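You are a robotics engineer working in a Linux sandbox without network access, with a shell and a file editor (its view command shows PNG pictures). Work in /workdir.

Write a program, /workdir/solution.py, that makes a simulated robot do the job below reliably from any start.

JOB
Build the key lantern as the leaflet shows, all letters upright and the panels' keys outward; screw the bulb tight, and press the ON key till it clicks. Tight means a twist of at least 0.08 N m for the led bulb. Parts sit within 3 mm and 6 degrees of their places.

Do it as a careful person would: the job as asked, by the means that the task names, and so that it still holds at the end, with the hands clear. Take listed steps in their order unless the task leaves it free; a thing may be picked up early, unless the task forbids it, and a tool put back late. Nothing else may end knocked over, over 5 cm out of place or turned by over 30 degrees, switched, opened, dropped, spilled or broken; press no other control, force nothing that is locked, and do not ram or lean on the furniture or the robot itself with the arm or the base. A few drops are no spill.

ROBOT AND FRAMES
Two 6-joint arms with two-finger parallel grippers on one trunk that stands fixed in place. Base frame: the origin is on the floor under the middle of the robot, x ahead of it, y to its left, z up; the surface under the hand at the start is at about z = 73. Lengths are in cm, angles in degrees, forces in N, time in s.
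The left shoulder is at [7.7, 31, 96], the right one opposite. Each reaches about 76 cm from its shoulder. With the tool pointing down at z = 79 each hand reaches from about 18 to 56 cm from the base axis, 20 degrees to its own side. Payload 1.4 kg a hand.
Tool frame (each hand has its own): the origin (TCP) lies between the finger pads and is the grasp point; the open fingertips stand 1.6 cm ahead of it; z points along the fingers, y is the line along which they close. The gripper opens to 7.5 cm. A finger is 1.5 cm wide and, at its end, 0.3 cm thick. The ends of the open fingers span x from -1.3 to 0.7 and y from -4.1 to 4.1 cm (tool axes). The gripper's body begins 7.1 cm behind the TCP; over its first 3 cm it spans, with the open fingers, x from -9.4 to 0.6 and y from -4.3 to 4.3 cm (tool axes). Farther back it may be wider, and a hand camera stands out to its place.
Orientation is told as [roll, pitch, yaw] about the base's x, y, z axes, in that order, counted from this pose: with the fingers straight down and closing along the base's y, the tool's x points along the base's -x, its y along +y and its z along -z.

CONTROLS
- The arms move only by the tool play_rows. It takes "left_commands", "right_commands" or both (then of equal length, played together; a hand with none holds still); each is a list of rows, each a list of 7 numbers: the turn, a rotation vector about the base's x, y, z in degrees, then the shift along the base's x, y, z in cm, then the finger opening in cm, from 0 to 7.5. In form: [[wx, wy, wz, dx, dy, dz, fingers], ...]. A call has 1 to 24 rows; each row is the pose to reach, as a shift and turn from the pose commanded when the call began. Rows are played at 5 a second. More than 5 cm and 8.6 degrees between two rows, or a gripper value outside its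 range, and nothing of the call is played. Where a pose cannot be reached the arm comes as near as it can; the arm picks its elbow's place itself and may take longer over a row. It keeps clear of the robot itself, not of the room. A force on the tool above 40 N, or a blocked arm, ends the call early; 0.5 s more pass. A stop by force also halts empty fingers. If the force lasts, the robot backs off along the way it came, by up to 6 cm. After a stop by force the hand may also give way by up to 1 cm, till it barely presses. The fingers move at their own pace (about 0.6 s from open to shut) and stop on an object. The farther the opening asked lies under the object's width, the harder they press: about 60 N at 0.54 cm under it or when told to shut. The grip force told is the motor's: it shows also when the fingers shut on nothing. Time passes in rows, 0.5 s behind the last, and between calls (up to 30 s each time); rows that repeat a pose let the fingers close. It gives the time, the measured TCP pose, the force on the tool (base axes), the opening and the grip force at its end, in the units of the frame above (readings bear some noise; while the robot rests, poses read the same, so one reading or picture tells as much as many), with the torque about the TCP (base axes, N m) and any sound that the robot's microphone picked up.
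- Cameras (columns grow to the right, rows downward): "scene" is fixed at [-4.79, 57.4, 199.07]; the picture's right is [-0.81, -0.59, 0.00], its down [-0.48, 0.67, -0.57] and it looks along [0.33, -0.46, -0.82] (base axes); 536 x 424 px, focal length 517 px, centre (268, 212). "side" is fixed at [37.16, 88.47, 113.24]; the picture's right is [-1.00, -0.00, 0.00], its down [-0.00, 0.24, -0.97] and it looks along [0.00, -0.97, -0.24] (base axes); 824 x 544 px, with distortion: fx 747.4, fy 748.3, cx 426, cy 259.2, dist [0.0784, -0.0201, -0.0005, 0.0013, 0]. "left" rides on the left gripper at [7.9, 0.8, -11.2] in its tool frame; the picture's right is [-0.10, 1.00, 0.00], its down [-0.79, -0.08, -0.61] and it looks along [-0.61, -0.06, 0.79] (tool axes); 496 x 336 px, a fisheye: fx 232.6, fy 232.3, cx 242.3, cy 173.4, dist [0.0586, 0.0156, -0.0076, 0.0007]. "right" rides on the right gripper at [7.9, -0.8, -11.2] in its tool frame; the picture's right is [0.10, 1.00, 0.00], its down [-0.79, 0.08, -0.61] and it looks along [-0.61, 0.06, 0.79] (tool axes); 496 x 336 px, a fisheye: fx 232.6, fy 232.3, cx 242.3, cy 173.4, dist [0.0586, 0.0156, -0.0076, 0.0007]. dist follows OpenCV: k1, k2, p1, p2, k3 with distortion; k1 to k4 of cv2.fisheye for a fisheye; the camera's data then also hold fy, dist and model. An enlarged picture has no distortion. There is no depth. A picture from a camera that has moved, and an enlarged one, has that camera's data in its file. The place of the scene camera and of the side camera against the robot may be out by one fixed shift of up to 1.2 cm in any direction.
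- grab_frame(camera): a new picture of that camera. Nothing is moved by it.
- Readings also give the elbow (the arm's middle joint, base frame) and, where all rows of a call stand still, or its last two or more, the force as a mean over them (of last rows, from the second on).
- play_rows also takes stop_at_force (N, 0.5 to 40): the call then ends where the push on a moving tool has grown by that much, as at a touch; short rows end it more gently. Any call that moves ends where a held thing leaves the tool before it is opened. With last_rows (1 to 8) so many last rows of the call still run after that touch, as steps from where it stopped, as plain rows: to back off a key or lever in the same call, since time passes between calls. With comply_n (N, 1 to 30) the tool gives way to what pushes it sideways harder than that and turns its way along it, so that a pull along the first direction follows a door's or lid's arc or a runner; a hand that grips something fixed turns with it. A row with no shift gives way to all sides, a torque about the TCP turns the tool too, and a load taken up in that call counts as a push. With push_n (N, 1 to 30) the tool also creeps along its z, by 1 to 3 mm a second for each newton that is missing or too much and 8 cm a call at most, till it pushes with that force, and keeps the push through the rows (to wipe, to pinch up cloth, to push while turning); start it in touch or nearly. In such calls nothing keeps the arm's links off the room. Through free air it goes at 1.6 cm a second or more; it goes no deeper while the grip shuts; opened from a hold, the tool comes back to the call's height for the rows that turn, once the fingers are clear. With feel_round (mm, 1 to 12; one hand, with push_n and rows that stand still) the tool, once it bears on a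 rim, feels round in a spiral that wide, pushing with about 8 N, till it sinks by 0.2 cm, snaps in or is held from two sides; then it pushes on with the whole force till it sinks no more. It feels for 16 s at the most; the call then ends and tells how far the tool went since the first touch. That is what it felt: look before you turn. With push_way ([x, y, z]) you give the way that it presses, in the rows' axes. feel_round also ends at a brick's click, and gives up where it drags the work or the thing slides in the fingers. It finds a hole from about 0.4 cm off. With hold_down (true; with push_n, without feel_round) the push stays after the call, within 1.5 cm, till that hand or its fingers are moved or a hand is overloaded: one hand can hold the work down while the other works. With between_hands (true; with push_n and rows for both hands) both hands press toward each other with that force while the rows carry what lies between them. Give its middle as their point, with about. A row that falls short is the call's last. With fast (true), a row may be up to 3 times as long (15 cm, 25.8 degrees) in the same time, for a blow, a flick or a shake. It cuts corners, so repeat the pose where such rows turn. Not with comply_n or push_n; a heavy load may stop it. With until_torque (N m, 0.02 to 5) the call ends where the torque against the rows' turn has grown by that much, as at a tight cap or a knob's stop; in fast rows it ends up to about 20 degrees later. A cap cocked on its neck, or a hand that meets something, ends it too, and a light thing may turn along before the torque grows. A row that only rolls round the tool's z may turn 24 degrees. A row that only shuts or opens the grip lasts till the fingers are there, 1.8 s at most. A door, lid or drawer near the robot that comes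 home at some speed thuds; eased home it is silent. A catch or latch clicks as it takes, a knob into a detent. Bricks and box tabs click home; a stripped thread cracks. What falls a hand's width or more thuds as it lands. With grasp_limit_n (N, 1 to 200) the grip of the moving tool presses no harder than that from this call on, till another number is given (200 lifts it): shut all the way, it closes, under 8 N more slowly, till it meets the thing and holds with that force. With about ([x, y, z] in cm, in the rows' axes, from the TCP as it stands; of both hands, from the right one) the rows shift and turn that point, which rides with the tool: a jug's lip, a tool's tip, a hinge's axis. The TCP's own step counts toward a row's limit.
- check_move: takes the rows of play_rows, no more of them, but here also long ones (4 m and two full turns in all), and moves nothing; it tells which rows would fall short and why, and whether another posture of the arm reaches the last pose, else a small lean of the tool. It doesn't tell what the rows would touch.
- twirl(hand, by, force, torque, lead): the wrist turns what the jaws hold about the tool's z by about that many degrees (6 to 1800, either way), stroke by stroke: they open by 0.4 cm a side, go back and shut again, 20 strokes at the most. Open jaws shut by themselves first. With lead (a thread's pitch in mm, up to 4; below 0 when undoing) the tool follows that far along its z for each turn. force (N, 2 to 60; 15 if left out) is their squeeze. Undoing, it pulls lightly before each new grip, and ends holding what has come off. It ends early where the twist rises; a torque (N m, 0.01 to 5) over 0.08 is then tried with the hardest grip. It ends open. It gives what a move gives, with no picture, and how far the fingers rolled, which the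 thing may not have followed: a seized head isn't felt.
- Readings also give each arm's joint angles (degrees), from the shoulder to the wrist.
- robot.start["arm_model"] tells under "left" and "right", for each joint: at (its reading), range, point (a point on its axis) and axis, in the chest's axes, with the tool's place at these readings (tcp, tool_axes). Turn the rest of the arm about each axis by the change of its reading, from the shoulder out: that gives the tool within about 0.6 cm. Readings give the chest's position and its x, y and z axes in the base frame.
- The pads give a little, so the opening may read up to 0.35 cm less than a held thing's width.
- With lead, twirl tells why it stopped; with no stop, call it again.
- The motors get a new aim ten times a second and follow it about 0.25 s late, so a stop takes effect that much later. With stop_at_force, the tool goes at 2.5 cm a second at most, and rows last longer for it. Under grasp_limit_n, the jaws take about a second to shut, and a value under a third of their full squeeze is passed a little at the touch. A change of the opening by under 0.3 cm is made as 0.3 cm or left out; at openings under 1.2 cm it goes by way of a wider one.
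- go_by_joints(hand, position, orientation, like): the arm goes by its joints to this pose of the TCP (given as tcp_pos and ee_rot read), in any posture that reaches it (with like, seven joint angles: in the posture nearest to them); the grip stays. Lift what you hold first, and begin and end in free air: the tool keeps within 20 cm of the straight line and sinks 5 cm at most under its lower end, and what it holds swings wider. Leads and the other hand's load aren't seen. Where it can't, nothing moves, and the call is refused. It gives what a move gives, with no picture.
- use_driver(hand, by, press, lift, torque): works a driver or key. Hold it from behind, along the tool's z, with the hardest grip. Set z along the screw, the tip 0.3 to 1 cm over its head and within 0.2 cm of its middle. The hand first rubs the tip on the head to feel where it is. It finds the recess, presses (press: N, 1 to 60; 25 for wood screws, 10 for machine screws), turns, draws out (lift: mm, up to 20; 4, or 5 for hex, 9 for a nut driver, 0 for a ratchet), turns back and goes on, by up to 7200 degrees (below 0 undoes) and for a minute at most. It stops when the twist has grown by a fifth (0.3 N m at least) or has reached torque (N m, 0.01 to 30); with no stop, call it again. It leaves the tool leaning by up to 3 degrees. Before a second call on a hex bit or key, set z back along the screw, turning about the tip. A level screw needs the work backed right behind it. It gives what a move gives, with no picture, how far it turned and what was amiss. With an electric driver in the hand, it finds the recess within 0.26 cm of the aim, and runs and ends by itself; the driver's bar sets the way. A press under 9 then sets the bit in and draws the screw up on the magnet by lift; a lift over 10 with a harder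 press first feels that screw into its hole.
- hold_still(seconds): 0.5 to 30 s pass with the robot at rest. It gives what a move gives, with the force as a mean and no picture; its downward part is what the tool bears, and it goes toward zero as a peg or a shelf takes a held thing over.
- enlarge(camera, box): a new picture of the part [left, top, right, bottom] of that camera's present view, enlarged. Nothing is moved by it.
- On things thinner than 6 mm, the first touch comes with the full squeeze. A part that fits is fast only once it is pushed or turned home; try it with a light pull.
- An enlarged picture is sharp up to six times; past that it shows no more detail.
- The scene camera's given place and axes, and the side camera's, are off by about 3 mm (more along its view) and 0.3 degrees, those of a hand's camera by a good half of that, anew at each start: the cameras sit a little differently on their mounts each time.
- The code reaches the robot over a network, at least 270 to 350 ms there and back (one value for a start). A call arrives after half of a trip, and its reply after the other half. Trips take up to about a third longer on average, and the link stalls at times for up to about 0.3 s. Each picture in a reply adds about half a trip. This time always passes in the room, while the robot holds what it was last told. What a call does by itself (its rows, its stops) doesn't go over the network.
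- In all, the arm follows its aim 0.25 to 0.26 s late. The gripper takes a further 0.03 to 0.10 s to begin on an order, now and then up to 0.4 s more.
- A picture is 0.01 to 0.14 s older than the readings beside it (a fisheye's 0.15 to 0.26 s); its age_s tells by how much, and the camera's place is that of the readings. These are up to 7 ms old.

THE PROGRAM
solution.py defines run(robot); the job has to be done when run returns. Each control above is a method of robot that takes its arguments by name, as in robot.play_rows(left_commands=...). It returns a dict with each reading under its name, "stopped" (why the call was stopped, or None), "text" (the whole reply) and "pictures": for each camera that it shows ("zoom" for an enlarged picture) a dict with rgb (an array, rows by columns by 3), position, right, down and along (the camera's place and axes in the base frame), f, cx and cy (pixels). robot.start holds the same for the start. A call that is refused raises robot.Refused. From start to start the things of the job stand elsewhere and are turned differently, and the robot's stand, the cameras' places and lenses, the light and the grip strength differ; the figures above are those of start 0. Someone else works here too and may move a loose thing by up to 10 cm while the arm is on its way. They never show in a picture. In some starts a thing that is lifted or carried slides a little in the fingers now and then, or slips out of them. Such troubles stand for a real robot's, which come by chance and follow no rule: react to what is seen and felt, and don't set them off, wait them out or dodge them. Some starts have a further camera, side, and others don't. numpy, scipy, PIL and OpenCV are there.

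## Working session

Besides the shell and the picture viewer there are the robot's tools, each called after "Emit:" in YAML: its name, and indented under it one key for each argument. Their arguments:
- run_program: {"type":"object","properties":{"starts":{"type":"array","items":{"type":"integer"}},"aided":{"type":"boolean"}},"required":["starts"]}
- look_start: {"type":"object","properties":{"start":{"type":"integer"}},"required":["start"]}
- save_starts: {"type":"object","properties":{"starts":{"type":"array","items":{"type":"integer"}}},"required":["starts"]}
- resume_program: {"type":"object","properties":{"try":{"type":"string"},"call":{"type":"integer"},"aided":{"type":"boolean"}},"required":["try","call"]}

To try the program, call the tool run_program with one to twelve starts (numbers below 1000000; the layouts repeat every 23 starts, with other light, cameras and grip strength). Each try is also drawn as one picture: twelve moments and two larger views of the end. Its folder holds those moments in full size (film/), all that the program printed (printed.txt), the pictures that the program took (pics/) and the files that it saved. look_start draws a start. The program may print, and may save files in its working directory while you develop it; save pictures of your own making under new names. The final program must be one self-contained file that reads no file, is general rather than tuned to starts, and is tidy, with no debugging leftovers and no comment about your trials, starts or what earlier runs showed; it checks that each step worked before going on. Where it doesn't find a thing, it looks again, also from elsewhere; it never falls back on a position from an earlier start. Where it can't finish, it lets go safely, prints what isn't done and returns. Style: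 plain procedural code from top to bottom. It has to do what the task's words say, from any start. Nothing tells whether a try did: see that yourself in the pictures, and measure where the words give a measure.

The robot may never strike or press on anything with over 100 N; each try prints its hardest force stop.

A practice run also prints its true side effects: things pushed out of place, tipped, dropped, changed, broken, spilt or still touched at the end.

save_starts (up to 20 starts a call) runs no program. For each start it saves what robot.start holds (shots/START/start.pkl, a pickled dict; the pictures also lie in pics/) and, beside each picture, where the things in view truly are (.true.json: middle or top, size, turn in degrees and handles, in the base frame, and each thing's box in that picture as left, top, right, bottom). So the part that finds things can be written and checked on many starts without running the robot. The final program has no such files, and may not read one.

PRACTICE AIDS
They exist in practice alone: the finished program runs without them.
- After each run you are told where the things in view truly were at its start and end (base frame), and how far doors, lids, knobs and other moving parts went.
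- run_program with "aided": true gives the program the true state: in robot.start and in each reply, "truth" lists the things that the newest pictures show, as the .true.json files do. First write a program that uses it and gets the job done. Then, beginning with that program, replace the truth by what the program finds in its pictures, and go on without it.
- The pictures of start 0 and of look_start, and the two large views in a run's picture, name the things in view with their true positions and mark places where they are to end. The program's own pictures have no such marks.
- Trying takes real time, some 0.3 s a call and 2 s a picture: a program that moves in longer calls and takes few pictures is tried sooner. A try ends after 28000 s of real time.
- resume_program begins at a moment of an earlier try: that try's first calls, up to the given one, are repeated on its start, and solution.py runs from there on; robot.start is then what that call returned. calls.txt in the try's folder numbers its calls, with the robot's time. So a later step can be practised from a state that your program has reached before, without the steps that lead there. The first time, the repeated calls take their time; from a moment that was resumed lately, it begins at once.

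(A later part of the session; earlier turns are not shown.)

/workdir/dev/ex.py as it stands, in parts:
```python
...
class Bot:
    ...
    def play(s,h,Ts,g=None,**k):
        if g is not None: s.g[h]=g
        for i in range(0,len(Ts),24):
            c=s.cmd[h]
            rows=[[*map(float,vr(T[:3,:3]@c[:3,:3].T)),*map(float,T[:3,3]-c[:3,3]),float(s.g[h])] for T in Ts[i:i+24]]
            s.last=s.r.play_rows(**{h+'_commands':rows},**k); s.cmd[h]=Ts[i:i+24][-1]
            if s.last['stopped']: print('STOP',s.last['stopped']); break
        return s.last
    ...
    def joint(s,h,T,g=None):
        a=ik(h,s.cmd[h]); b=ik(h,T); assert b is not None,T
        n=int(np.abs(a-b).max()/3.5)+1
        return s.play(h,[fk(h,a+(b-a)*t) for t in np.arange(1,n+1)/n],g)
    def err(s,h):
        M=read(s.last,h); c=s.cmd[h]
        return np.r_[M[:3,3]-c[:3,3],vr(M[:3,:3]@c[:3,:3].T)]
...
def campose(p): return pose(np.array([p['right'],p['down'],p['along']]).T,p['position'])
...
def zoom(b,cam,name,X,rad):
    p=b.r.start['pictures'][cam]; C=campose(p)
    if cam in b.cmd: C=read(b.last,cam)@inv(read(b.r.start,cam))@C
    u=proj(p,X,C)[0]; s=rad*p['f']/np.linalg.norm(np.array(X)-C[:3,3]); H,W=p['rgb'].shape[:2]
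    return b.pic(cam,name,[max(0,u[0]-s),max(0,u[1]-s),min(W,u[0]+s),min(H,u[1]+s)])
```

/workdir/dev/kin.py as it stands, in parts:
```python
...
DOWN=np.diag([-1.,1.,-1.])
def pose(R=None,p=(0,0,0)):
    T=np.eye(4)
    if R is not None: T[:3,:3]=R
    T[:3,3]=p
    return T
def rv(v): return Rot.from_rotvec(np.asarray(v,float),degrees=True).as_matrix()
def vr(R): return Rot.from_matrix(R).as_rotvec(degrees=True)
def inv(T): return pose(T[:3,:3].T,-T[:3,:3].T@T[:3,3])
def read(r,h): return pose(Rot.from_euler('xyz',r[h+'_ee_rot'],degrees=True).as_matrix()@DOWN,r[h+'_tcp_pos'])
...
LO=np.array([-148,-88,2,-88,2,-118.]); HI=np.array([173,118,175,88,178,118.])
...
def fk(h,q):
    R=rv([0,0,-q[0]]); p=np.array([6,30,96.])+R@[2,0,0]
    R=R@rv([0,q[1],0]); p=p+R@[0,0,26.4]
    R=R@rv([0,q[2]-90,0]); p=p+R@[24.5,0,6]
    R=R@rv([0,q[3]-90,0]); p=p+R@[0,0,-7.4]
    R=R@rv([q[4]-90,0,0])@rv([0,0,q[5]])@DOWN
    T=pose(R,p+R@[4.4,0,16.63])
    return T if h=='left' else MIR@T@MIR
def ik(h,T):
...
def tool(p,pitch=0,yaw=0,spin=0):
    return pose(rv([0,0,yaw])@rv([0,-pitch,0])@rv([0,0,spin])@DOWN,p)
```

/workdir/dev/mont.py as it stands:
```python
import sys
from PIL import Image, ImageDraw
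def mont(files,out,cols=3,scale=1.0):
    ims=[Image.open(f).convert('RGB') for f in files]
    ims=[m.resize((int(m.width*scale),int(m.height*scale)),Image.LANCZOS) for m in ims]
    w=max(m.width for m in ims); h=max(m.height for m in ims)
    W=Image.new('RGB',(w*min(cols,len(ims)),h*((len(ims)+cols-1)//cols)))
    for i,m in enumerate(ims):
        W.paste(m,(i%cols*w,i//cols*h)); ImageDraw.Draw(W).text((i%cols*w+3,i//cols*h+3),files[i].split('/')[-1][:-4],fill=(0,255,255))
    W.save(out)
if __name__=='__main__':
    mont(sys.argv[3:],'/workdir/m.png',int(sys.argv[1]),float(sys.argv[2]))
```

View /workdir/m.png

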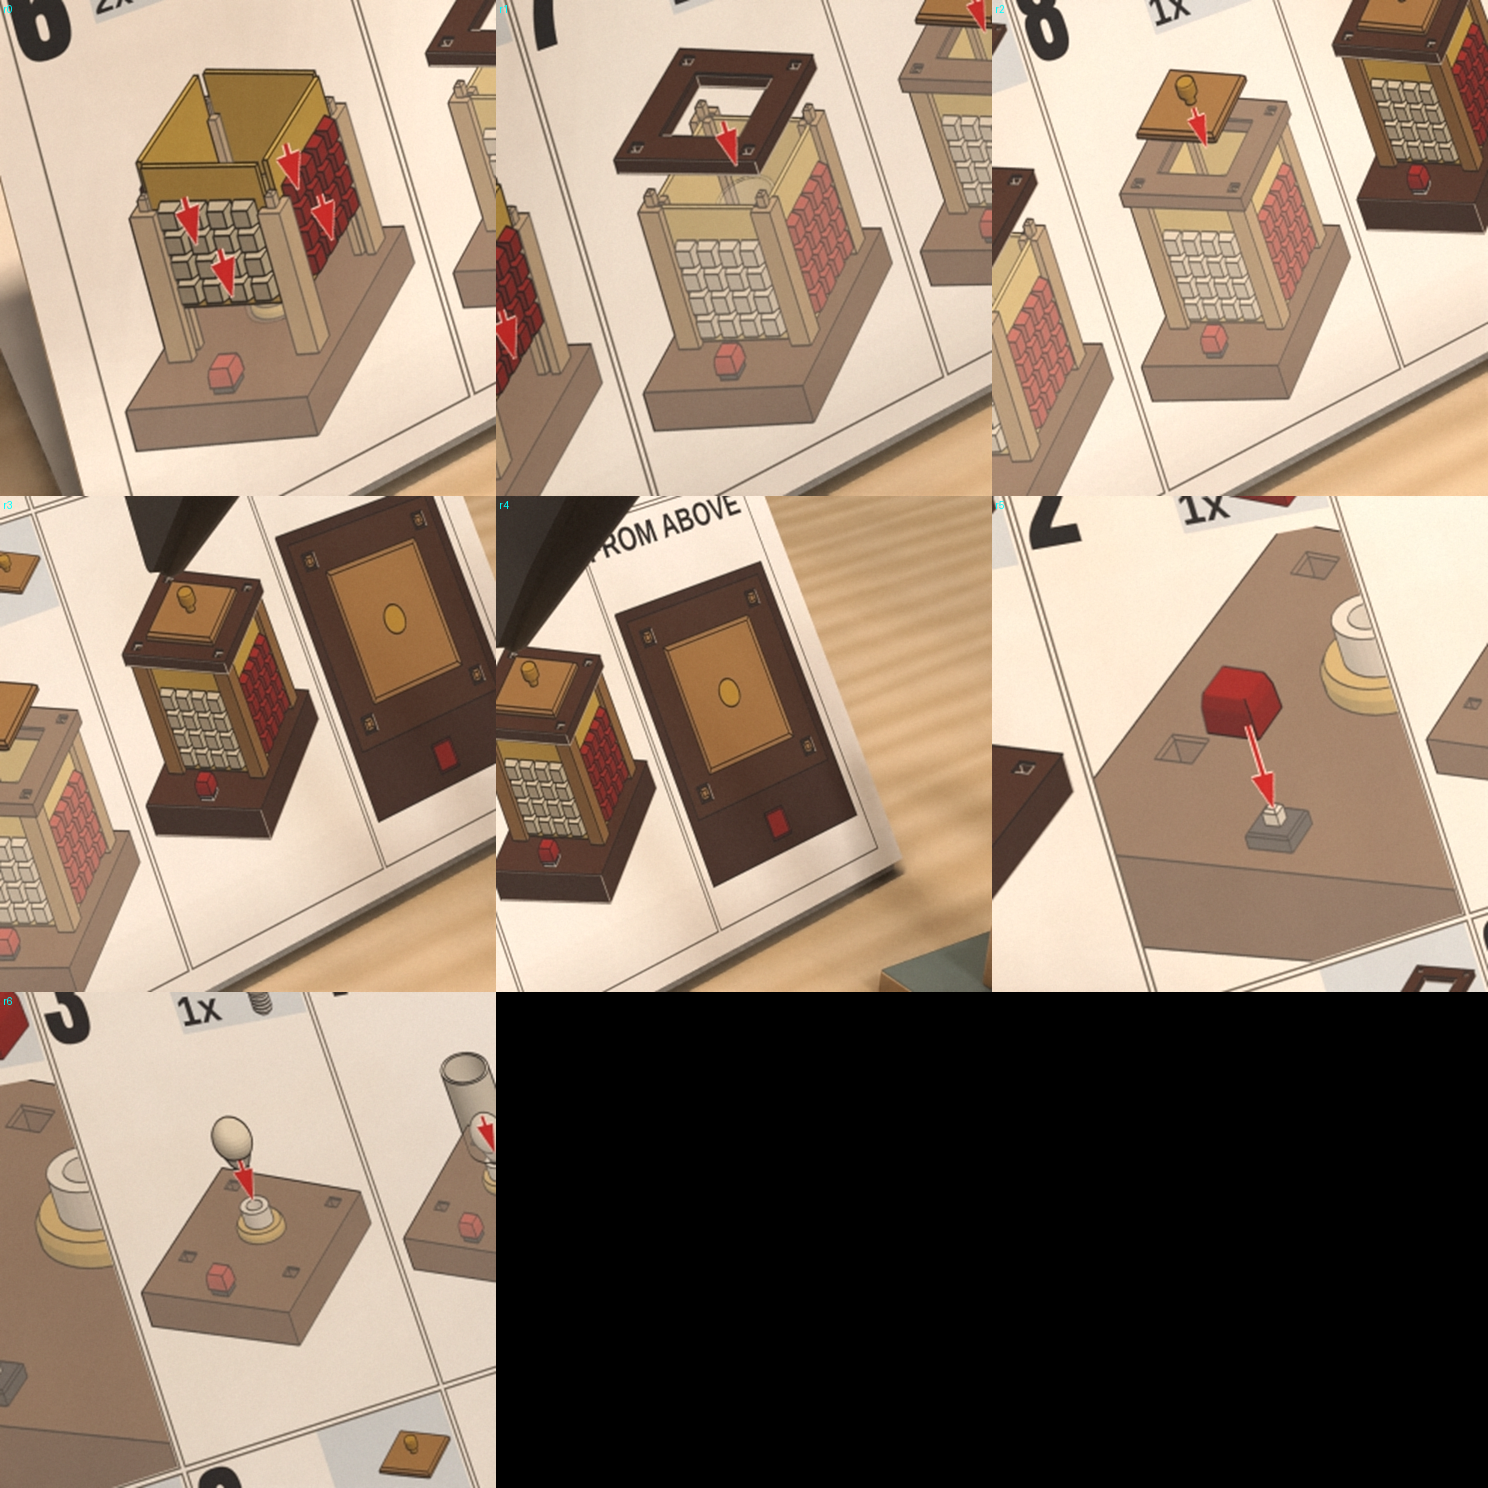

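```bash
cd /workdir; cat > solution.py <<'E'
import sys,os; sys.path.insert(0,'/workdir/dev')
from ex import *
def view(h,X,dist,pitch,yaw,spin=0,off=17):
    R=tool([0,0,0],pitch,yaw,spin)[:3,:3]
    d=np.array([-np.sin(np.radians(off)),0,np.cos(np.radians(off))])
    return pose(R,np.array(X)-R@(np.array([7.9,0,-11.2])+dist*d))
def run(robot):
    b=Bot(robot); t=time.time()
    for n,X,r in [('d_plinth',[46.4,-10.2,76],9),('d_ptop',[60,-42,86],4),('d_pbot',[60.5,-37,75.5],4),('d_roof',[43.6,-55,75.5],4),('d_frame',[44.1,-36,74.5],7),('d_bulb',[40.6,6,75.2],3),('d_pan',[52,20,80],6),('d_rack',[52,22,76],4)]:
        zoom(b,'side',n,X,r)
    for n,X,r in [('s_plinth',[46.4,-10.2,76],9),('s_post',[60,-42,82],9),('s_bulb',[40.6,6,75.2],3),('s_pan',[48,20,80],9),('s_frame',[44.1,-36,74.5],7)]:
        zoom(b,'scene',n,X,r)
    def look(h,n,X,dist,pitch,yaw,rs,spin=0):
        T=view(h,X,dist,pitch,yaw,spin)
        if ik(h,T) is None: print('no',n,T[:3,3]); return
        print(n,T[:3,3])
        U=T.copy(); U[2,3]=max(U[2,3],96)
        if ik(h,U) is not None: b.joint(h,U)
        b.joint(h,T)
        for i,r in enumerate(rs): zoom(b,h,f'{n}{i}',X,r)
        if ik(h,U) is not None: b.joint(h,U)
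    look('right','r_roof',[43.6,-55,75.5],22,0,-30,[7])
    look('right','r_frame',[44.1,-36,75],24,-5,-10,[10])
    look('right','r_post',[60,-45,88],20,20,-15,[10,4])
    look('right','r_key',[60.5,-33,75],30,15,0,[3])
    look('right','r_plinth',[46.4,-10.2,76],27,0,20,[12,4])
    look('right','r_sw',[40,-11.3,76.5],22,0,20,[3])
    b.joint('right',tool([30,-45,98],10,-30))
    look('left','l_pan',[48,20,82],28,5,-10,[13,6])
    look('left','l_bulb',[41,6,75],28,0,-35,[6])
    look('left','l_plinth',[46.4,-10.2,76],27,10,-45,[12])
E

```

```text
(no output)
```

Emit:
run_program:
  starts: [0]
  aided: true

```text
start 0: the program ran to its end; ended at 52 s after 36 calls; force stops 0; side effects: none; picture: runs/007_start0/film.png
truly, at the start (base frame, cm): lantern plinth middle [46.4, -10.2, 75.7], turned -80.0 degrees; frosted tube middle [57.2, 3.9, 77.9], turned 136.0 degrees; corner post middle [61.0, -36.8, 81.1], turned 82.0 degrees; corner post middle [60.2, -42.3, 81.1], turned -8.0 degrees; corner post middle [59.4, -47.9, 81.1], turned 82.0 degrees; corner post middle [58.6, -53.4, 81.1], turned 172.0 degrees; cream key panel middle [40.1, 20.3, 79.4], turned -92.0 degrees; red key panel middle [45.5, 20.1, 79.4], turned -92.0 degrees; cream key panel middle [56.3, 19.7, 79.4], turned -92.0 degrees; red key panel middle [50.9, 19.9, 79.4], turned -92.0 degrees; top frame middle [44.1, -36.0, 74.5], turned 111.0 degrees; lantern roof middle [43.6, -55.0, 75.5], turned -84.0 degrees; led bulb middle [40.6, 3.5, 75.2], turned -79.0 degrees; red keycap middle [60.5, -33.1, 74.6], turned 11.0 degrees; post board middle [51.2, -43.9, 74.5], turned -98.0 degrees; panel board middle [48.7, 15.0, 74.9], turned -92.0 degrees
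truly, at the end (base frame, cm): lantern plinth middle [46.4, -10.2, 75.7], turned -80.0 degrees; frosted tube middle [57.2, 3.9, 77.9], turned 136.0 degrees; corner post middle [61.0, -36.8, 81.1], turned 82.0 degrees; corner post middle [60.2, -42.3, 81.1], turned -8.0 degrees; corner post middle [59.4, -47.9, 81.1], turned 82.0 degrees; corner post middle [58.6, -53.4, 81.1], turned 172.0 degrees; cream key panel middle [40.1, 20.3, 79.4], turned -92.0 degrees; red key panel middle [45.5, 20.1, 79.4], turned -92.0 degrees; cream key panel middle [56.3, 19.7, 79.4], turned -92.0 degrees; red key panel middle [50.9, 19.9, 79.4], turned -92.0 degrees; top frame middle [44.1, -36.0, 74.5], turned 111.0 degrees; lantern roof middle [43.6, -55.0, 75.5], turned -84.0 degrees; led bulb middle [40.6, 3.5, 75.2], turned -79.0 degrees; red keycap middle [60.5, -33.1, 74.6], turned 11.0 degrees; panel board middle [48.7, 15.0, 74.9], turned -92.0 degrees; post board middle [51.2, -43.9, 74.5], turned -98.0 degrees
r_roof [ 44.87 -55.73  85.34]
r_frame [ 45.97 -36.33  86.63]
no r_post [ 59.24 -44.8   96.15]
r_key [ 55.13 -33.    91.67]
r_plinth [ 46.41 -10.2   90.62]
r_sw [ 41.38 -10.8   86.34]
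l_pan [46.38 20.29 97.49]
l_bulb [40.77  6.16 90.58]
no l_plinth [44.61 -8.41 90.4 ]
```

```bash
cd /workdir/runs/007_start0; python3 ../../dev/mont.py 2 1 d_plinth.png d_ptop.png d_pbot.png d_roof.png d_bulb.png d_rack.png; cp /workdir/m.png /workdir/m1.png;  python3 ../../dev/mont.py 3 1 r_*.png l_*.png
```

```text
(no output)
```

View /workdir/m1.png

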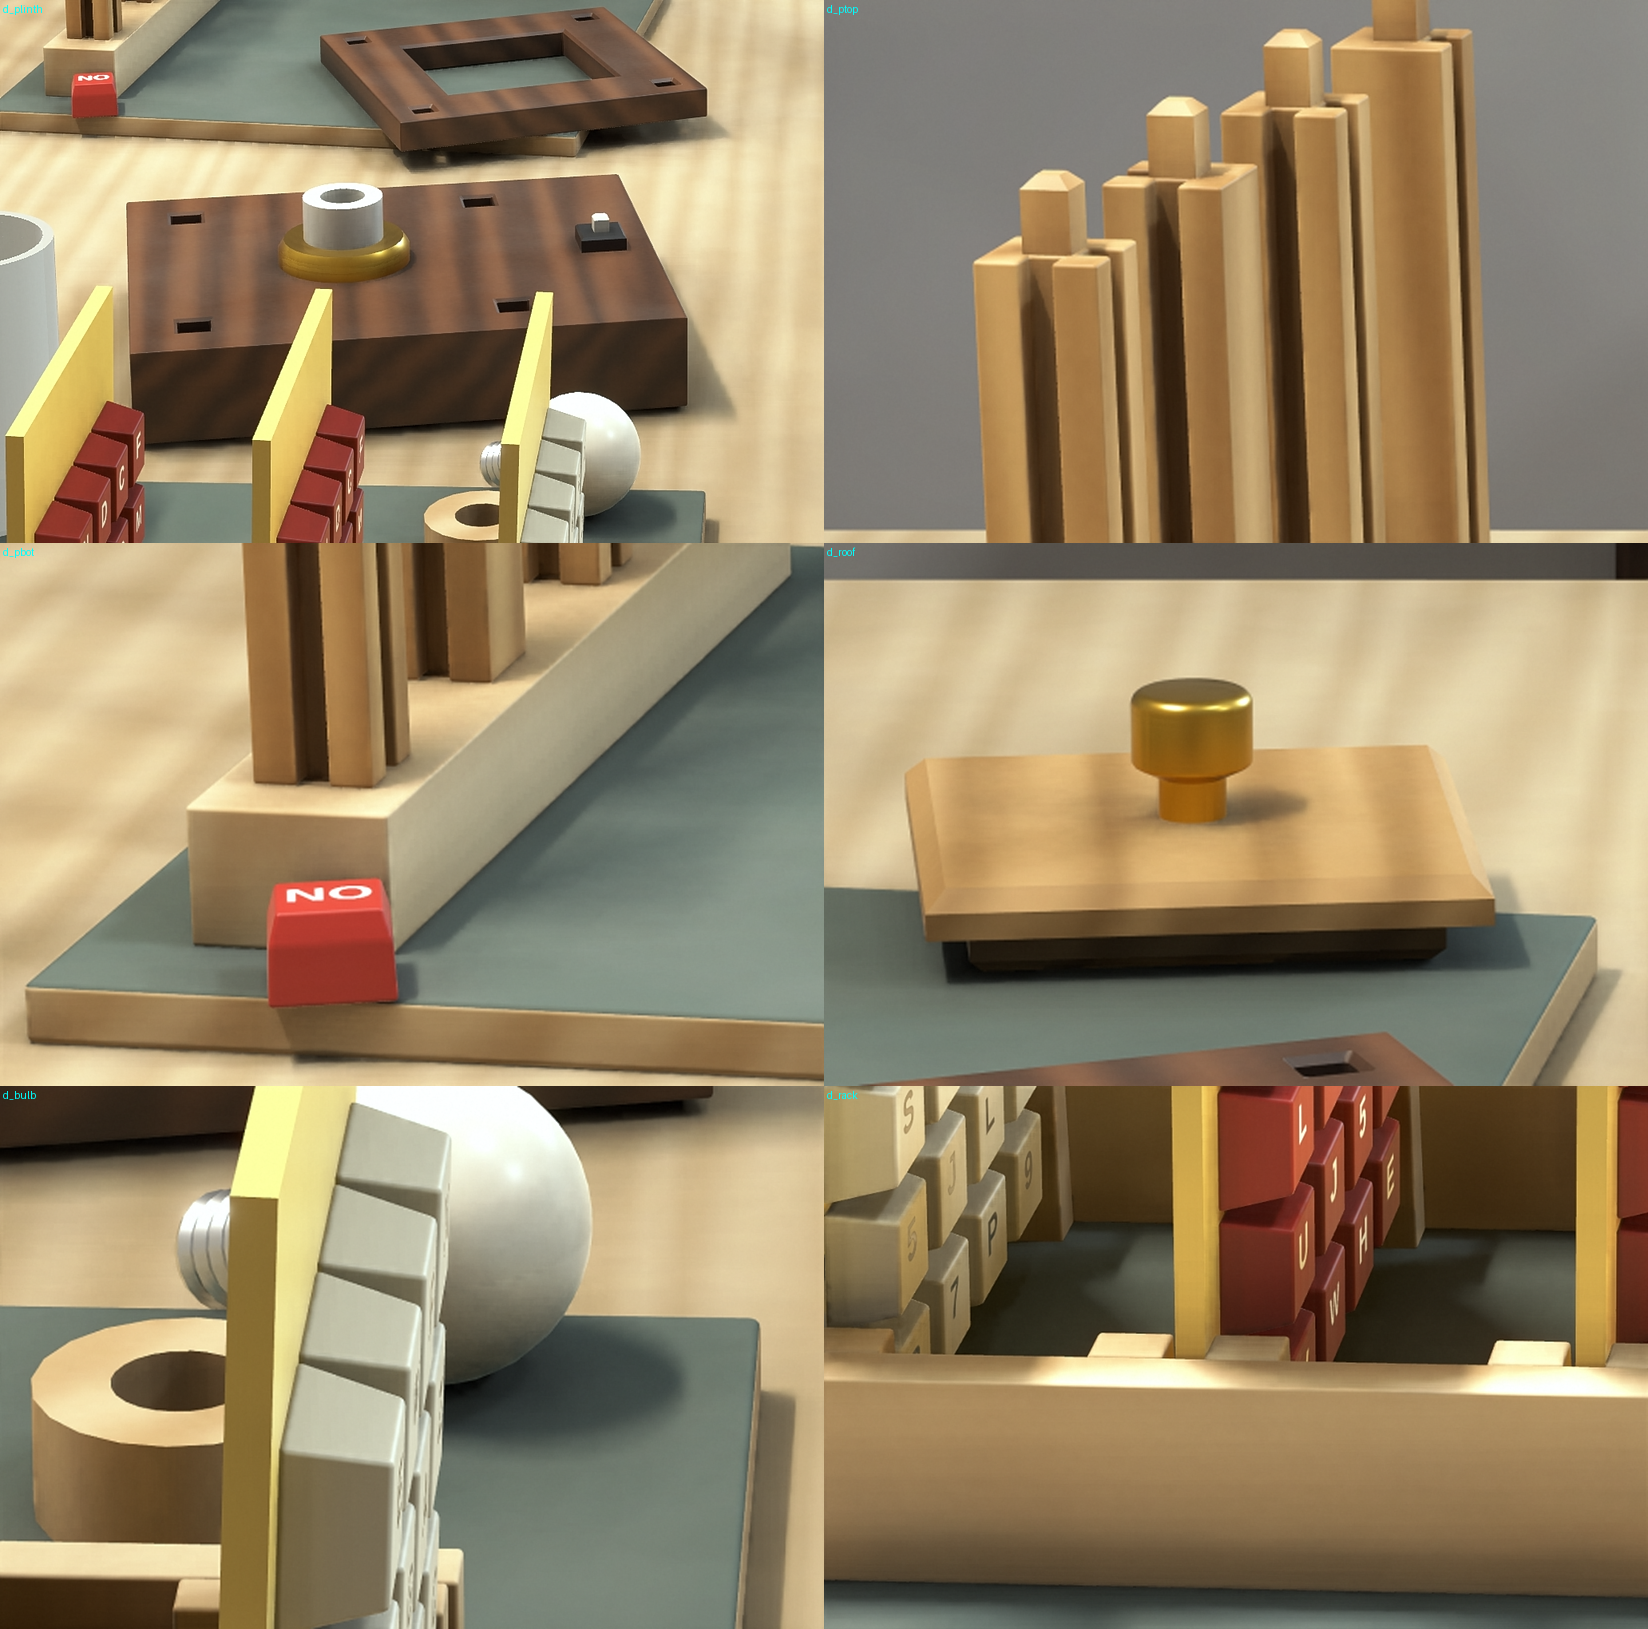

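View /workdir/m.png

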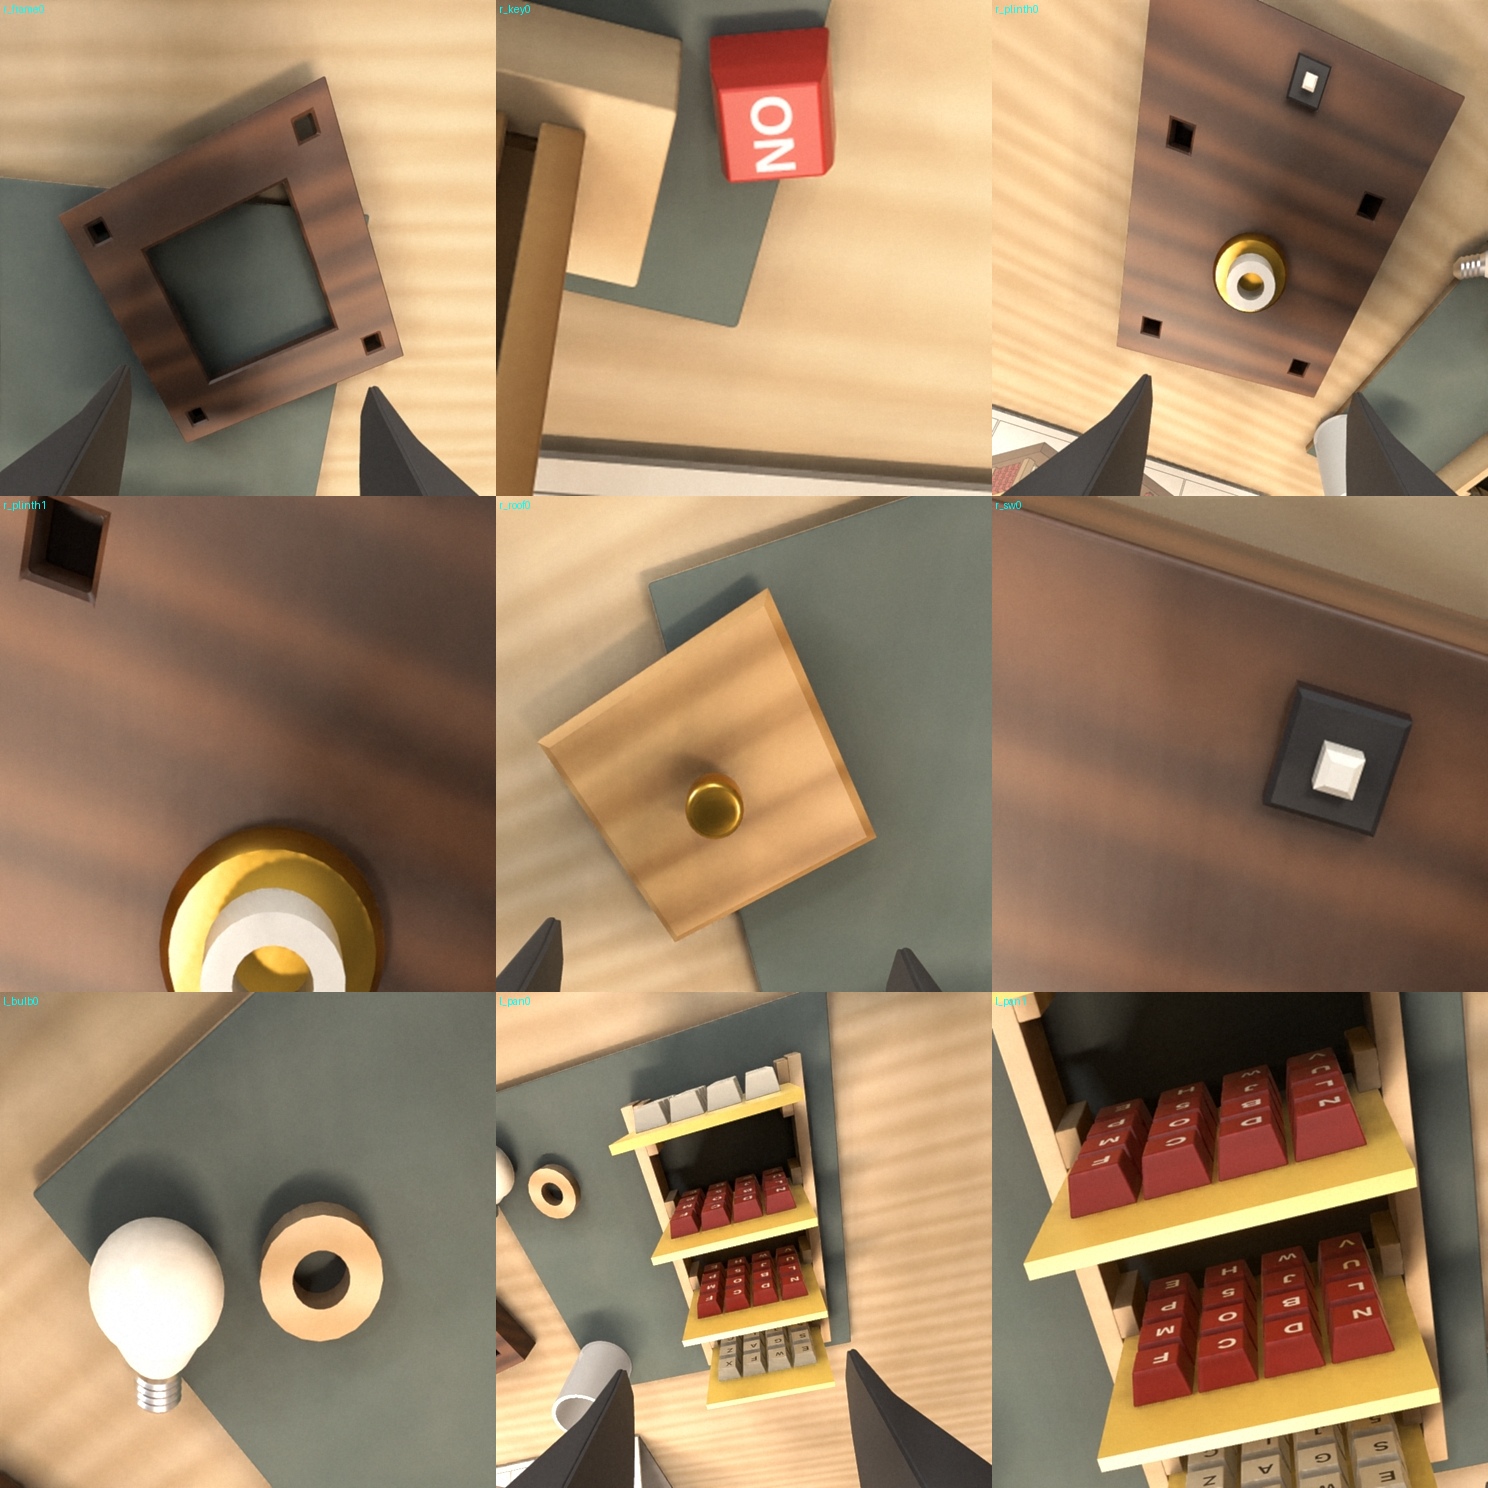

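```bash
cd /workdir
python3 -c "
import sys; sys.path.insert(0,'dev')
from ex import *
import cv2
def ld(n): return pickle.load(open('runs/007_start0/'+n+'.pkl','rb'))[0]
def ray(p,u,C=None):
    C=campose(p) if C is None else C
    return C[:3,3],C[:3,:3]@np.array([(u[0]-p['cx'])/p['f'],(u[1]-p['cy'])/p['f'],1])
def pnp(p,X,U):
    K=np.array([[p['f'],0,p['cx']],[0,p['f'],p['cy']],[0,0,1]])
    ok,r,t=cv2.solvePnP(np.array(X,float),np.array(U,float),K,None,flags=cv2.SOLVEPNP_SQPNP)
    print('res',np.abs(cv2.projectPoints(np.array(X,float),r,t,K,None)[0][:,0]-U).max())
    return inv(pose(cv2.Rodrigues(r)[0],t.ravel()))
def hit(p,u,C,ax,val):
    o,d=ray(p,u,C); return o+d*(val-o[ax])/d[ax]
p=ld('d_plinth')
C=pnp(p,[[7,8.6,3],[7,-8.6,3],[-7,-8.6,3],[-7,8.6,3]],[[127,203],[619,174],[688,317],[131,353]])
print(C[:3,3])
for u in [(186,219),(478,202),(513,305),(194,326),(170,215),(201,214),(203,222),(171,224)]: print(hit(p,u,C,2,3))
print(hit(p,(687,404),C,0,-7))
for u in [(342,195),(302,196),(382,195),(321,195),(364,195)]: print(hit(p,u,C,2,5.4))
for u in [(344,255),(277,257),(411,255),(578,252),(627,250)]: print(hit(p,u,C,2,3))
for u in [(600,213),(600,230),(600,245),(344,243),(344,255),(344,230)]: print(hit(p,u,C,0,0))
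p=ld('r_frame0')
C=pnp(p,[[6.3,6.3,0],[6.3,-6.3,0],[-6.3,-6.3,0],[-6.3,6.3,0]],[[58,215],[325,77],[403,355],[189,442]])
for u in [(97,231),(306,126),(372,342),(197,415),(143,250),(289,177),(337,329),(209,383),(290,117),(314,106),(321,135),(297,146)]: print(hit(p,u,C,2,0))
p=ld('d_ptop');print(p['f'],np.linalg.norm(p['position']-[61,-36,87]))
p=ld('d_pbot');print(p['f'],np.linalg.norm(p['position']-[61,-36,76]))
p=ld('d_roof');print(p['f'],np.linalg.norm(p['position']-[43.6,-55,76]))
p=ld('d_bulb');print(p['f'],np.linalg.norm(p['position']-[40,24,84]),np.linalg.norm(p['position']-[43,7,75]))
"

```

```text
res 0.3237396107492714
[-99.83   7.92  39.8 ]
[4.95 6.64 3.  ]
[ 4.93 -3.35  3.  ]
[-5.03 -3.33  3.  ]
[-5.07  6.65  3.  ]
[5.46 7.17 3.  ]
[5.37 6.12 3.  ]
[4.54 6.08 3.  ]
[4.53 7.15 3.  ]
[-7.   -8.56  0.07]
[-0.44  1.67  5.4 ]
[-0.31  2.95  5.4 ]
[-0.67  0.39  5.4 ]
[-0.32  2.34  5.4 ]
[-0.56  0.96  5.4 ]
[0.47 1.6  3.  ]
[0.67 3.78 3.  ]
[ 0.08 -0.58  3.  ]
[-0.61 -6.04  3.  ]
[-0.71 -7.66  3.  ]
[-0.   -6.88  4.1 ]
[ 0.   -6.87  3.5 ]
[ 0.   -6.87  2.97]
[0.   1.62 3.59]
[0.   1.63 3.17]
[0.   1.61 4.04]
res 1.3467352644343578
[5.11 5.08 0.  ]
[ 5.06 -5.    0.  ]
[-5.   -4.98  0.  ]
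[-4.99  5.06  0.  ]
[3.58 3.58 0.  ]
[ 3.62 -3.69  0.  ]
[-3.61 -3.53  0.  ]
[-3.57  3.64  0.  ]
[ 5.62 -4.5   0.  ]
[ 5.57 -5.54  0.  ]
[ 4.51 -5.48  0.  ]
[ 4.55 -4.41  0.  ]
9201.6 129.420493354028
9047.9 132.09066621075087
10097.0 148.36418739035375
8308.0 70.84789411125782 90.18738326395771
```

```bash
cd /workdir; cat > dev/vis0.py <<'E'
from ex import *
import cv2
from scipy.spatial import ConvexHull
def put(T,X): return np.asarray(X,float)@T[:3,:3].T+T[:3,3]
def rect(w,d,z,x=0,y=0): return np.array([[x+a*w/2,y+b*d/2,z] for a,b in((1,1),(-1,1),(-1,-1),(1,-1))])
def circ(r,z,x=0,y=0,n=32):
    a=np.arange(n)*2*np.pi/n; return np.c_[x+r*np.cos(a),y+r*np.sin(a),np.full(n,z)]
def loop(P): return np.stack([P,np.roll(P,-1,0)],1)
def wire(A,B): return np.concatenate([loop(A),loop(B),np.stack([A,B],1)])
def hull(*P): return np.unique(ConvexHull(np.concatenate(P)).equations.round(5),axis=0)
def plinth(h=3,hole=1.05,ri=.65,ro=1.25,rc=2.1,hc=.8,ht=2.4,sy=-8.4,sw=1.5,sh=.4,st=.5,sz=1.1):
    A,B=rect(14,17.2,-h,0,-1.6),rect(14,17.2,0,0,-1.6)
    L=[wire(A,B)]+[loop(rect(hole,hole,0,*c[:2])) for c in rect(10,10,0)]+[loop(circ(ri,ht)),loop(circ(ro,ht)),loop(circ(ro,hc)),loop(circ(rc,0)),loop(rect(sw,sw,0,0,sy)),wire(rect(st,st,sh,0,sy),rect(st,st,sz,0,sy))]
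    return dict(lines=np.concatenate(L),solids=[hull(A,B),hull(circ(ro,0),circ(ro,ht)),hull(circ(rc,0),circ(rc,hc*.6),circ(rc-.3,hc)),hull(rect(sw,sw,0,0,sy),rect(sw,sw,sh,0,sy)),hull(rect(st,st,sh,0,sy),rect(st,st,sz,0,sy))])
def samples(lines,step):
    d=lines[:,1]-lines[:,0]; l=np.linalg.norm(d,axis=1); n=np.maximum(np.round(l/step),1).astype(int)
    i=np.repeat(np.arange(len(n)),n); t=(np.arange(len(i))-np.repeat(np.cumsum(n)-n,n)+.5)/n[i]
    return i,t
def hidden(X,eye,solids,shrink=.03):
    out=np.zeros(len(X),bool); D=eye-X
    for P in solids:
        a=X@P[:,:3].T+P[:,3]+shrink; b=D@P[:,:3].T; t=-a/np.where(np.abs(b)<1e-9,1e-9,b)
        out|=np.where(b<0,t,0).max(1)<np.where(b>=0,t,1).min(1)
    return out
def prep(p,s=1.0):
    return cv2.GaussianBlur(np.sqrt(p['rgb'].astype(np.float32)+4)*8,(0,0),s)
def search(img,u,n,reach):
    k=np.arange(-reach-1,reach+2); t=np.c_[-n[:,1],n[:,0]]; pr=0
    for s in(-2,0,2):
        q=(u+s*t)[:,None]+k[None,:,None]*n[:,None]-.5
        pr=pr+cv2.remap(img,q[...,0].astype(np.float32),q[...,1].astype(np.float32),cv2.INTER_LINEAR,borderMode=cv2.BORDER_REPLICATE)/3
    return np.linalg.norm(pr[:,2:]-pr[:,:-2],axis=2)/2
def assoc(p,img,M,shape,reach,step=.25):
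    """M: object in camera frame"""
    L=shape['lines']; i,t=samples(L,step); X=L[i,0]+t[:,None]*(L[i,1]-L[i,0]); D=L[i,1]-L[i,0]; D/=np.linalg.norm(D,axis=1)[:,None]
    ok=~hidden(X,inv(M)[:3,3],shape['solids'])
    u=pr(p,put(M,X)); d=pr(p,put(M,X+.01*D))-u; d/=np.linalg.norm(d,axis=1)[:,None]; n=np.c_[d[:,1],-d[:,0]]
    H,W=img.shape[:2]; ok&=(u[:,0]>3)&(u[:,0]<W-3)&(u[:,1]>3)&(u[:,1]<H-3)
    i,t,u,n=i[ok],t[ok],u[ok],n[ok]
    g=search(img,u,n,reach); k=np.arange(-reach,reach+1)
    pk=(g[:,1:-1]>=g[:,2:])&(g[:,1:-1]>g[:,:-2])
    sc=pk*np.minimum(g[:,1:-1],6)*np.exp(-.5*(k[1:-1]/(reach/2))**2); j=sc.argmax(1)+1; r=np.arange(len(j))
    a,b,c=g[r,j-1],g[r,j],g[r,j+1]; off=k[j]+np.clip(.5*(a-c)/np.minimum(a-2*b+c,-1e-6),-.5,.5)
    w=np.clip((b-1)/3,0,1)*(sc.max(1)>0)
    return i,t,u+off[:,None]*n,n,w
def pr(p,Y): return Y[:,:2]/Y[:,2:]*p['f']+[p['cx'],p['cy']]
def mv(M,x): return M@pose(rv(x[:3]),x[3:6])
from scipy.optimize import least_squares
def fitdims(ps,Ms,fun,par,free,reaches=(12,8,5,4,3),sig=None):
    Ms=list(Ms); par=dict(par); imgs=[prep(p) for p in ps]
    for reach in reaches:
        A=[assoc(p,im,M,fun(**par),reach) for p,im,M in zip(ps,imgs,Ms)]
        def res(x):
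            L=fun(**{**par,**{k:par[k]+v for k,v in zip(free,x)}})['lines'] if free else L0; out=[]
            for m,(p,M,(i,t,u,n,w)) in enumerate(zip(ps,Ms,A)):
                X=L[i,0]+t[:,None]*(L[i,1]-L[i,0]); y=x[len(free)+6*m:][:6]
                out+=[w*((pr(p,put(mv(M,y),X))-u)*n).sum(1),y*.3]
            return np.concatenate(out+[x[:len(free)]*2])
        L0=fun(**par)['lines']
        s=least_squares(res,np.zeros(len(free)+6*len(ps)),loss='cauchy',f_scale=reach/4,max_nfev=8)
        for k,v in zip(free,s.x): par[k]+=v
        Ms=[mv(M,s.x[len(free)+6*m:][:6]) for m,M in enumerate(Ms)]
    return Ms,par
def draw(p,M,shape,im=None,col=(0,255,0),k=2):
    if im is None: im=cv2.resize(p['rgb'],None,fx=k,fy=k,interpolation=cv2.INTER_CUBIC)
    L=shape['lines']; i,t=samples(L,.15); X=L[i,0]+t[:,None]*(L[i,1]-L[i,0]); X=X[~hidden(X,inv(M)[:3,3],shape['solids'])]
    for u in pr(p,put(M,X)): cv2.circle(im,tuple(int(v) for v in (u*k-.5)*16),12,col,-1,cv2.LINE_AA,4)
    return im
def ld(n): return pickle.load(open('/workdir/runs/'+n+'.pkl','rb'))
def pnp(p,X,U):
    K=np.array([[p['f'],0,p['cx']],[0,p['f'],p['cy']],[0,0,1]])
    ok,r,t=cv2.solvePnP(np.array(X,float),np.array(U,float),K,None,flags=cv2.SOLVEPNP_SQPNP)
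    return pose(cv2.Rodrigues(r)[0],t.ravel())
def show(ims,cols=2):
    h=max(m.shape[0] for m in ims); w=max(m.shape[1] for m in ims); W=np.zeros((h*((len(ims)+cols-1)//cols),w*cols,3),np.uint8)
    for i,m in enumerate(ims): W[i//cols*h:i//cols*h+m.shape[0],i%cols*w:i%cols*w+m.shape[1]]=m
    Image.fromarray(W).save('/workdir/m.png')
E
python3 -c "
import sys; sys.path.insert(0,'dev')
from vis0 import *
ps=[ld('007_start0/'+n)[0] for n in ['d_plinth','r_plinth0']]
Ms=[pnp(ps[0],[[7,7,0],[7,-10.2,0],[-7,-10.2,0],[-7,7,0]],[[127,203],[619,174],[688,317],[131,353]]),
    pnp(ps[1],[[7,7,0],[-7,7,0],[-7,-10.2,0],[5,-5,0]],[[1116-992,346],[1315-992,397],[1465-992,97],[1181-992,134]])]
par=dict(h=3,hole=1.05,ri=.65,ro=1.25,rc=2.1,hc=.8,ht=2.4,sy=-8.4,sw=1.5,sh=.4,st=.5,sz=1.1)
Ms,par=fitdims(ps,Ms,plinth,par,[],(8,5))
Ms,par=fitdims(ps,Ms,plinth,par,list(par),(6,4,3))
print({k:round(v,2) for k,v in par.items()})
W=pose(rv([0,0,-80]),[46.4,-10.2,76])@pose(None,[0,1.6,0])
for p,M in zip(ps,Ms):
    C=W@inv(M); C0=campose(p); print(C[:3,3]-C0[:3,3],vr(C[:3,:3]@C0[:3,:3].T))
r=ld('007_start0/r_plinth0')[1]; T0=read(r,'right'); T=C@inv(C0)@T0; print(T[:3,3]-T0[:3,3], r['right_joint angles'],ik('right',T))
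show([draw(ps[0],Ms[0],plinth(**par))[300:950,200:1450],draw(ps[1],Ms[1],plinth(**par))[:850,200:]],1)
"

```

```text
{'h': np.float64(2.95), 'hole': np.float64(1.04), 'ri': np.float64(0.71), 'ro': np.float64(1.3), 'rc': np.float64(2.13), 'hc': np.float64(0.82), 'ht': np.float64(2.44), 'sy': np.float64(-8.51), 'sw': np.float64(1.4), 'sh': np.float64(0.54), 'st': np.float64(0.52), 'sz': np.float64(0.95)}
[-0.29  0.87 -0.26] [-0.04  0.02 -0.23]
[ 0.94 -0.69 -0.04] [-1.39  2.38  1.27]
[ 0.41 -0.77 -0.46] [25.6, 60.3, 0.0, 33.5, 80.4, 89.4, 5.1] None
```

View /workdir/m.png

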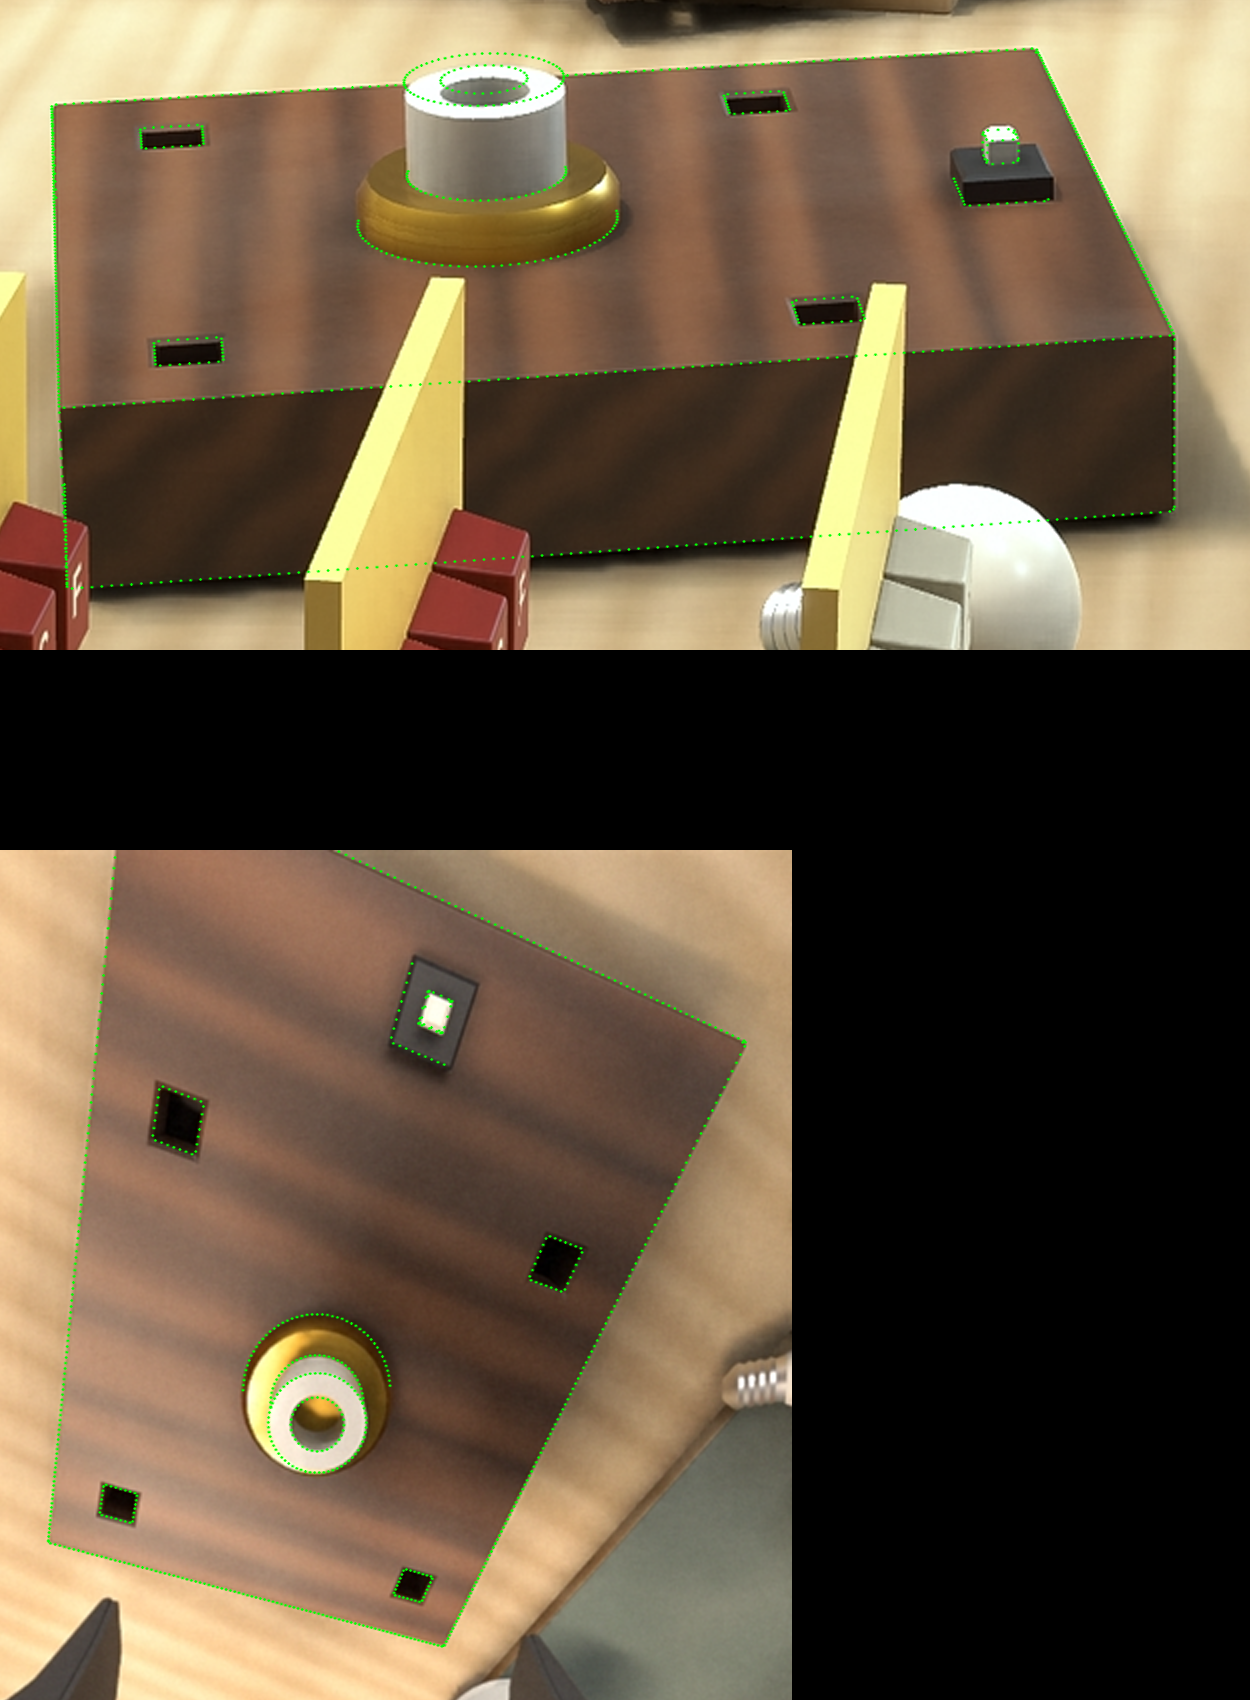

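```bash
cd /workdir; cat > solution.py <<'E'
import sys,os; sys.path.insert(0,'/workdir/dev')
from ex import *
def view(h,X,dist,pitch,yaw,spin=0,off=17,side=0):
    R=rv([0,0,yaw])@rv([0,-pitch,0])@rv([side,0,0])@rv([0,0,spin])@DOWN
    d=np.array([-np.sin(np.radians(off)),0,np.cos(np.radians(off))])
    return pose(R,np.array(X)-R@(np.array([7.9,0,-11.2])+dist*d))
def run(robot):
    b=Bot(robot); rng=np.random.default_rng(0); log=[]
    X=[t['centre'] for t in robot.start['truth'] if 'plinth' in t['name']][0]
    for h,s in(('right',-1),('left',1)):
        home=b.cmd[h].copy()
        az=np.degrees(np.arctan2(X[1]-30*s,X[0]-6))
        b.joint(h,tool([38,s*12,98],20,az))
        n=0
        while n<22:
            T=view(h,X,rng.uniform(24,36),rng.uniform(-15,45),az,rng.uniform(-110,110),rng.uniform(12,24),rng.uniform(-35,35))
            q=ik(h,T)
            if q is None or T[2,3]<90 or put(T,[12,0,-13])[2]<92 or min((q-LO).min(),(HI-q).min())<3 or q[2]<25: continue
            a=ik(h,b.cmd[h])
            if min(fk(h,a+(q-a)*t)[2,3] for t in np.linspace(0,1,9))<89.9: continue
            b.joint(h,T); log.append((h,T,b.last)); zoom(b,h,f'{h}{n}',X,13); n+=1
        T=view(h,X,28,20,az)
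        b.joint(h,T)
        n=0
        for ax in range(3):
            for v in (3,-3):
                d=np.zeros(3); d[ax]=v
                b.play(h,[pose(None,d)@T]*2+[pose(None,d*.5)@T,T,T]); print(h,'from',d,b.err(h),b.last[h+'_mean force']); zoom(b,h,f'{h}_h{n}',X,13); n+=1
        if h=='right':
          for ax in (0,1,2):
            for k in list(range(1,7))+list(range(5,-7,-1))+list(range(-5,1)):
                d=np.zeros(3); d[ax]=k*.2
                b.play(h,[pose(None,d)@T]*2); print(ax,'%.1f'%(k*.2),read(b.last,h)[:3,3]-T[:3,3],b.err(h)[3:],b.last[h+'_mean force'])
        b.joint(h,home)
    pickle.dump(log,open('log.pkl','wb'))
def put(T,X): return np.asarray(X,float)@T[:3,:3].T+T[:3,3]
E
```

```text
(no output)
```

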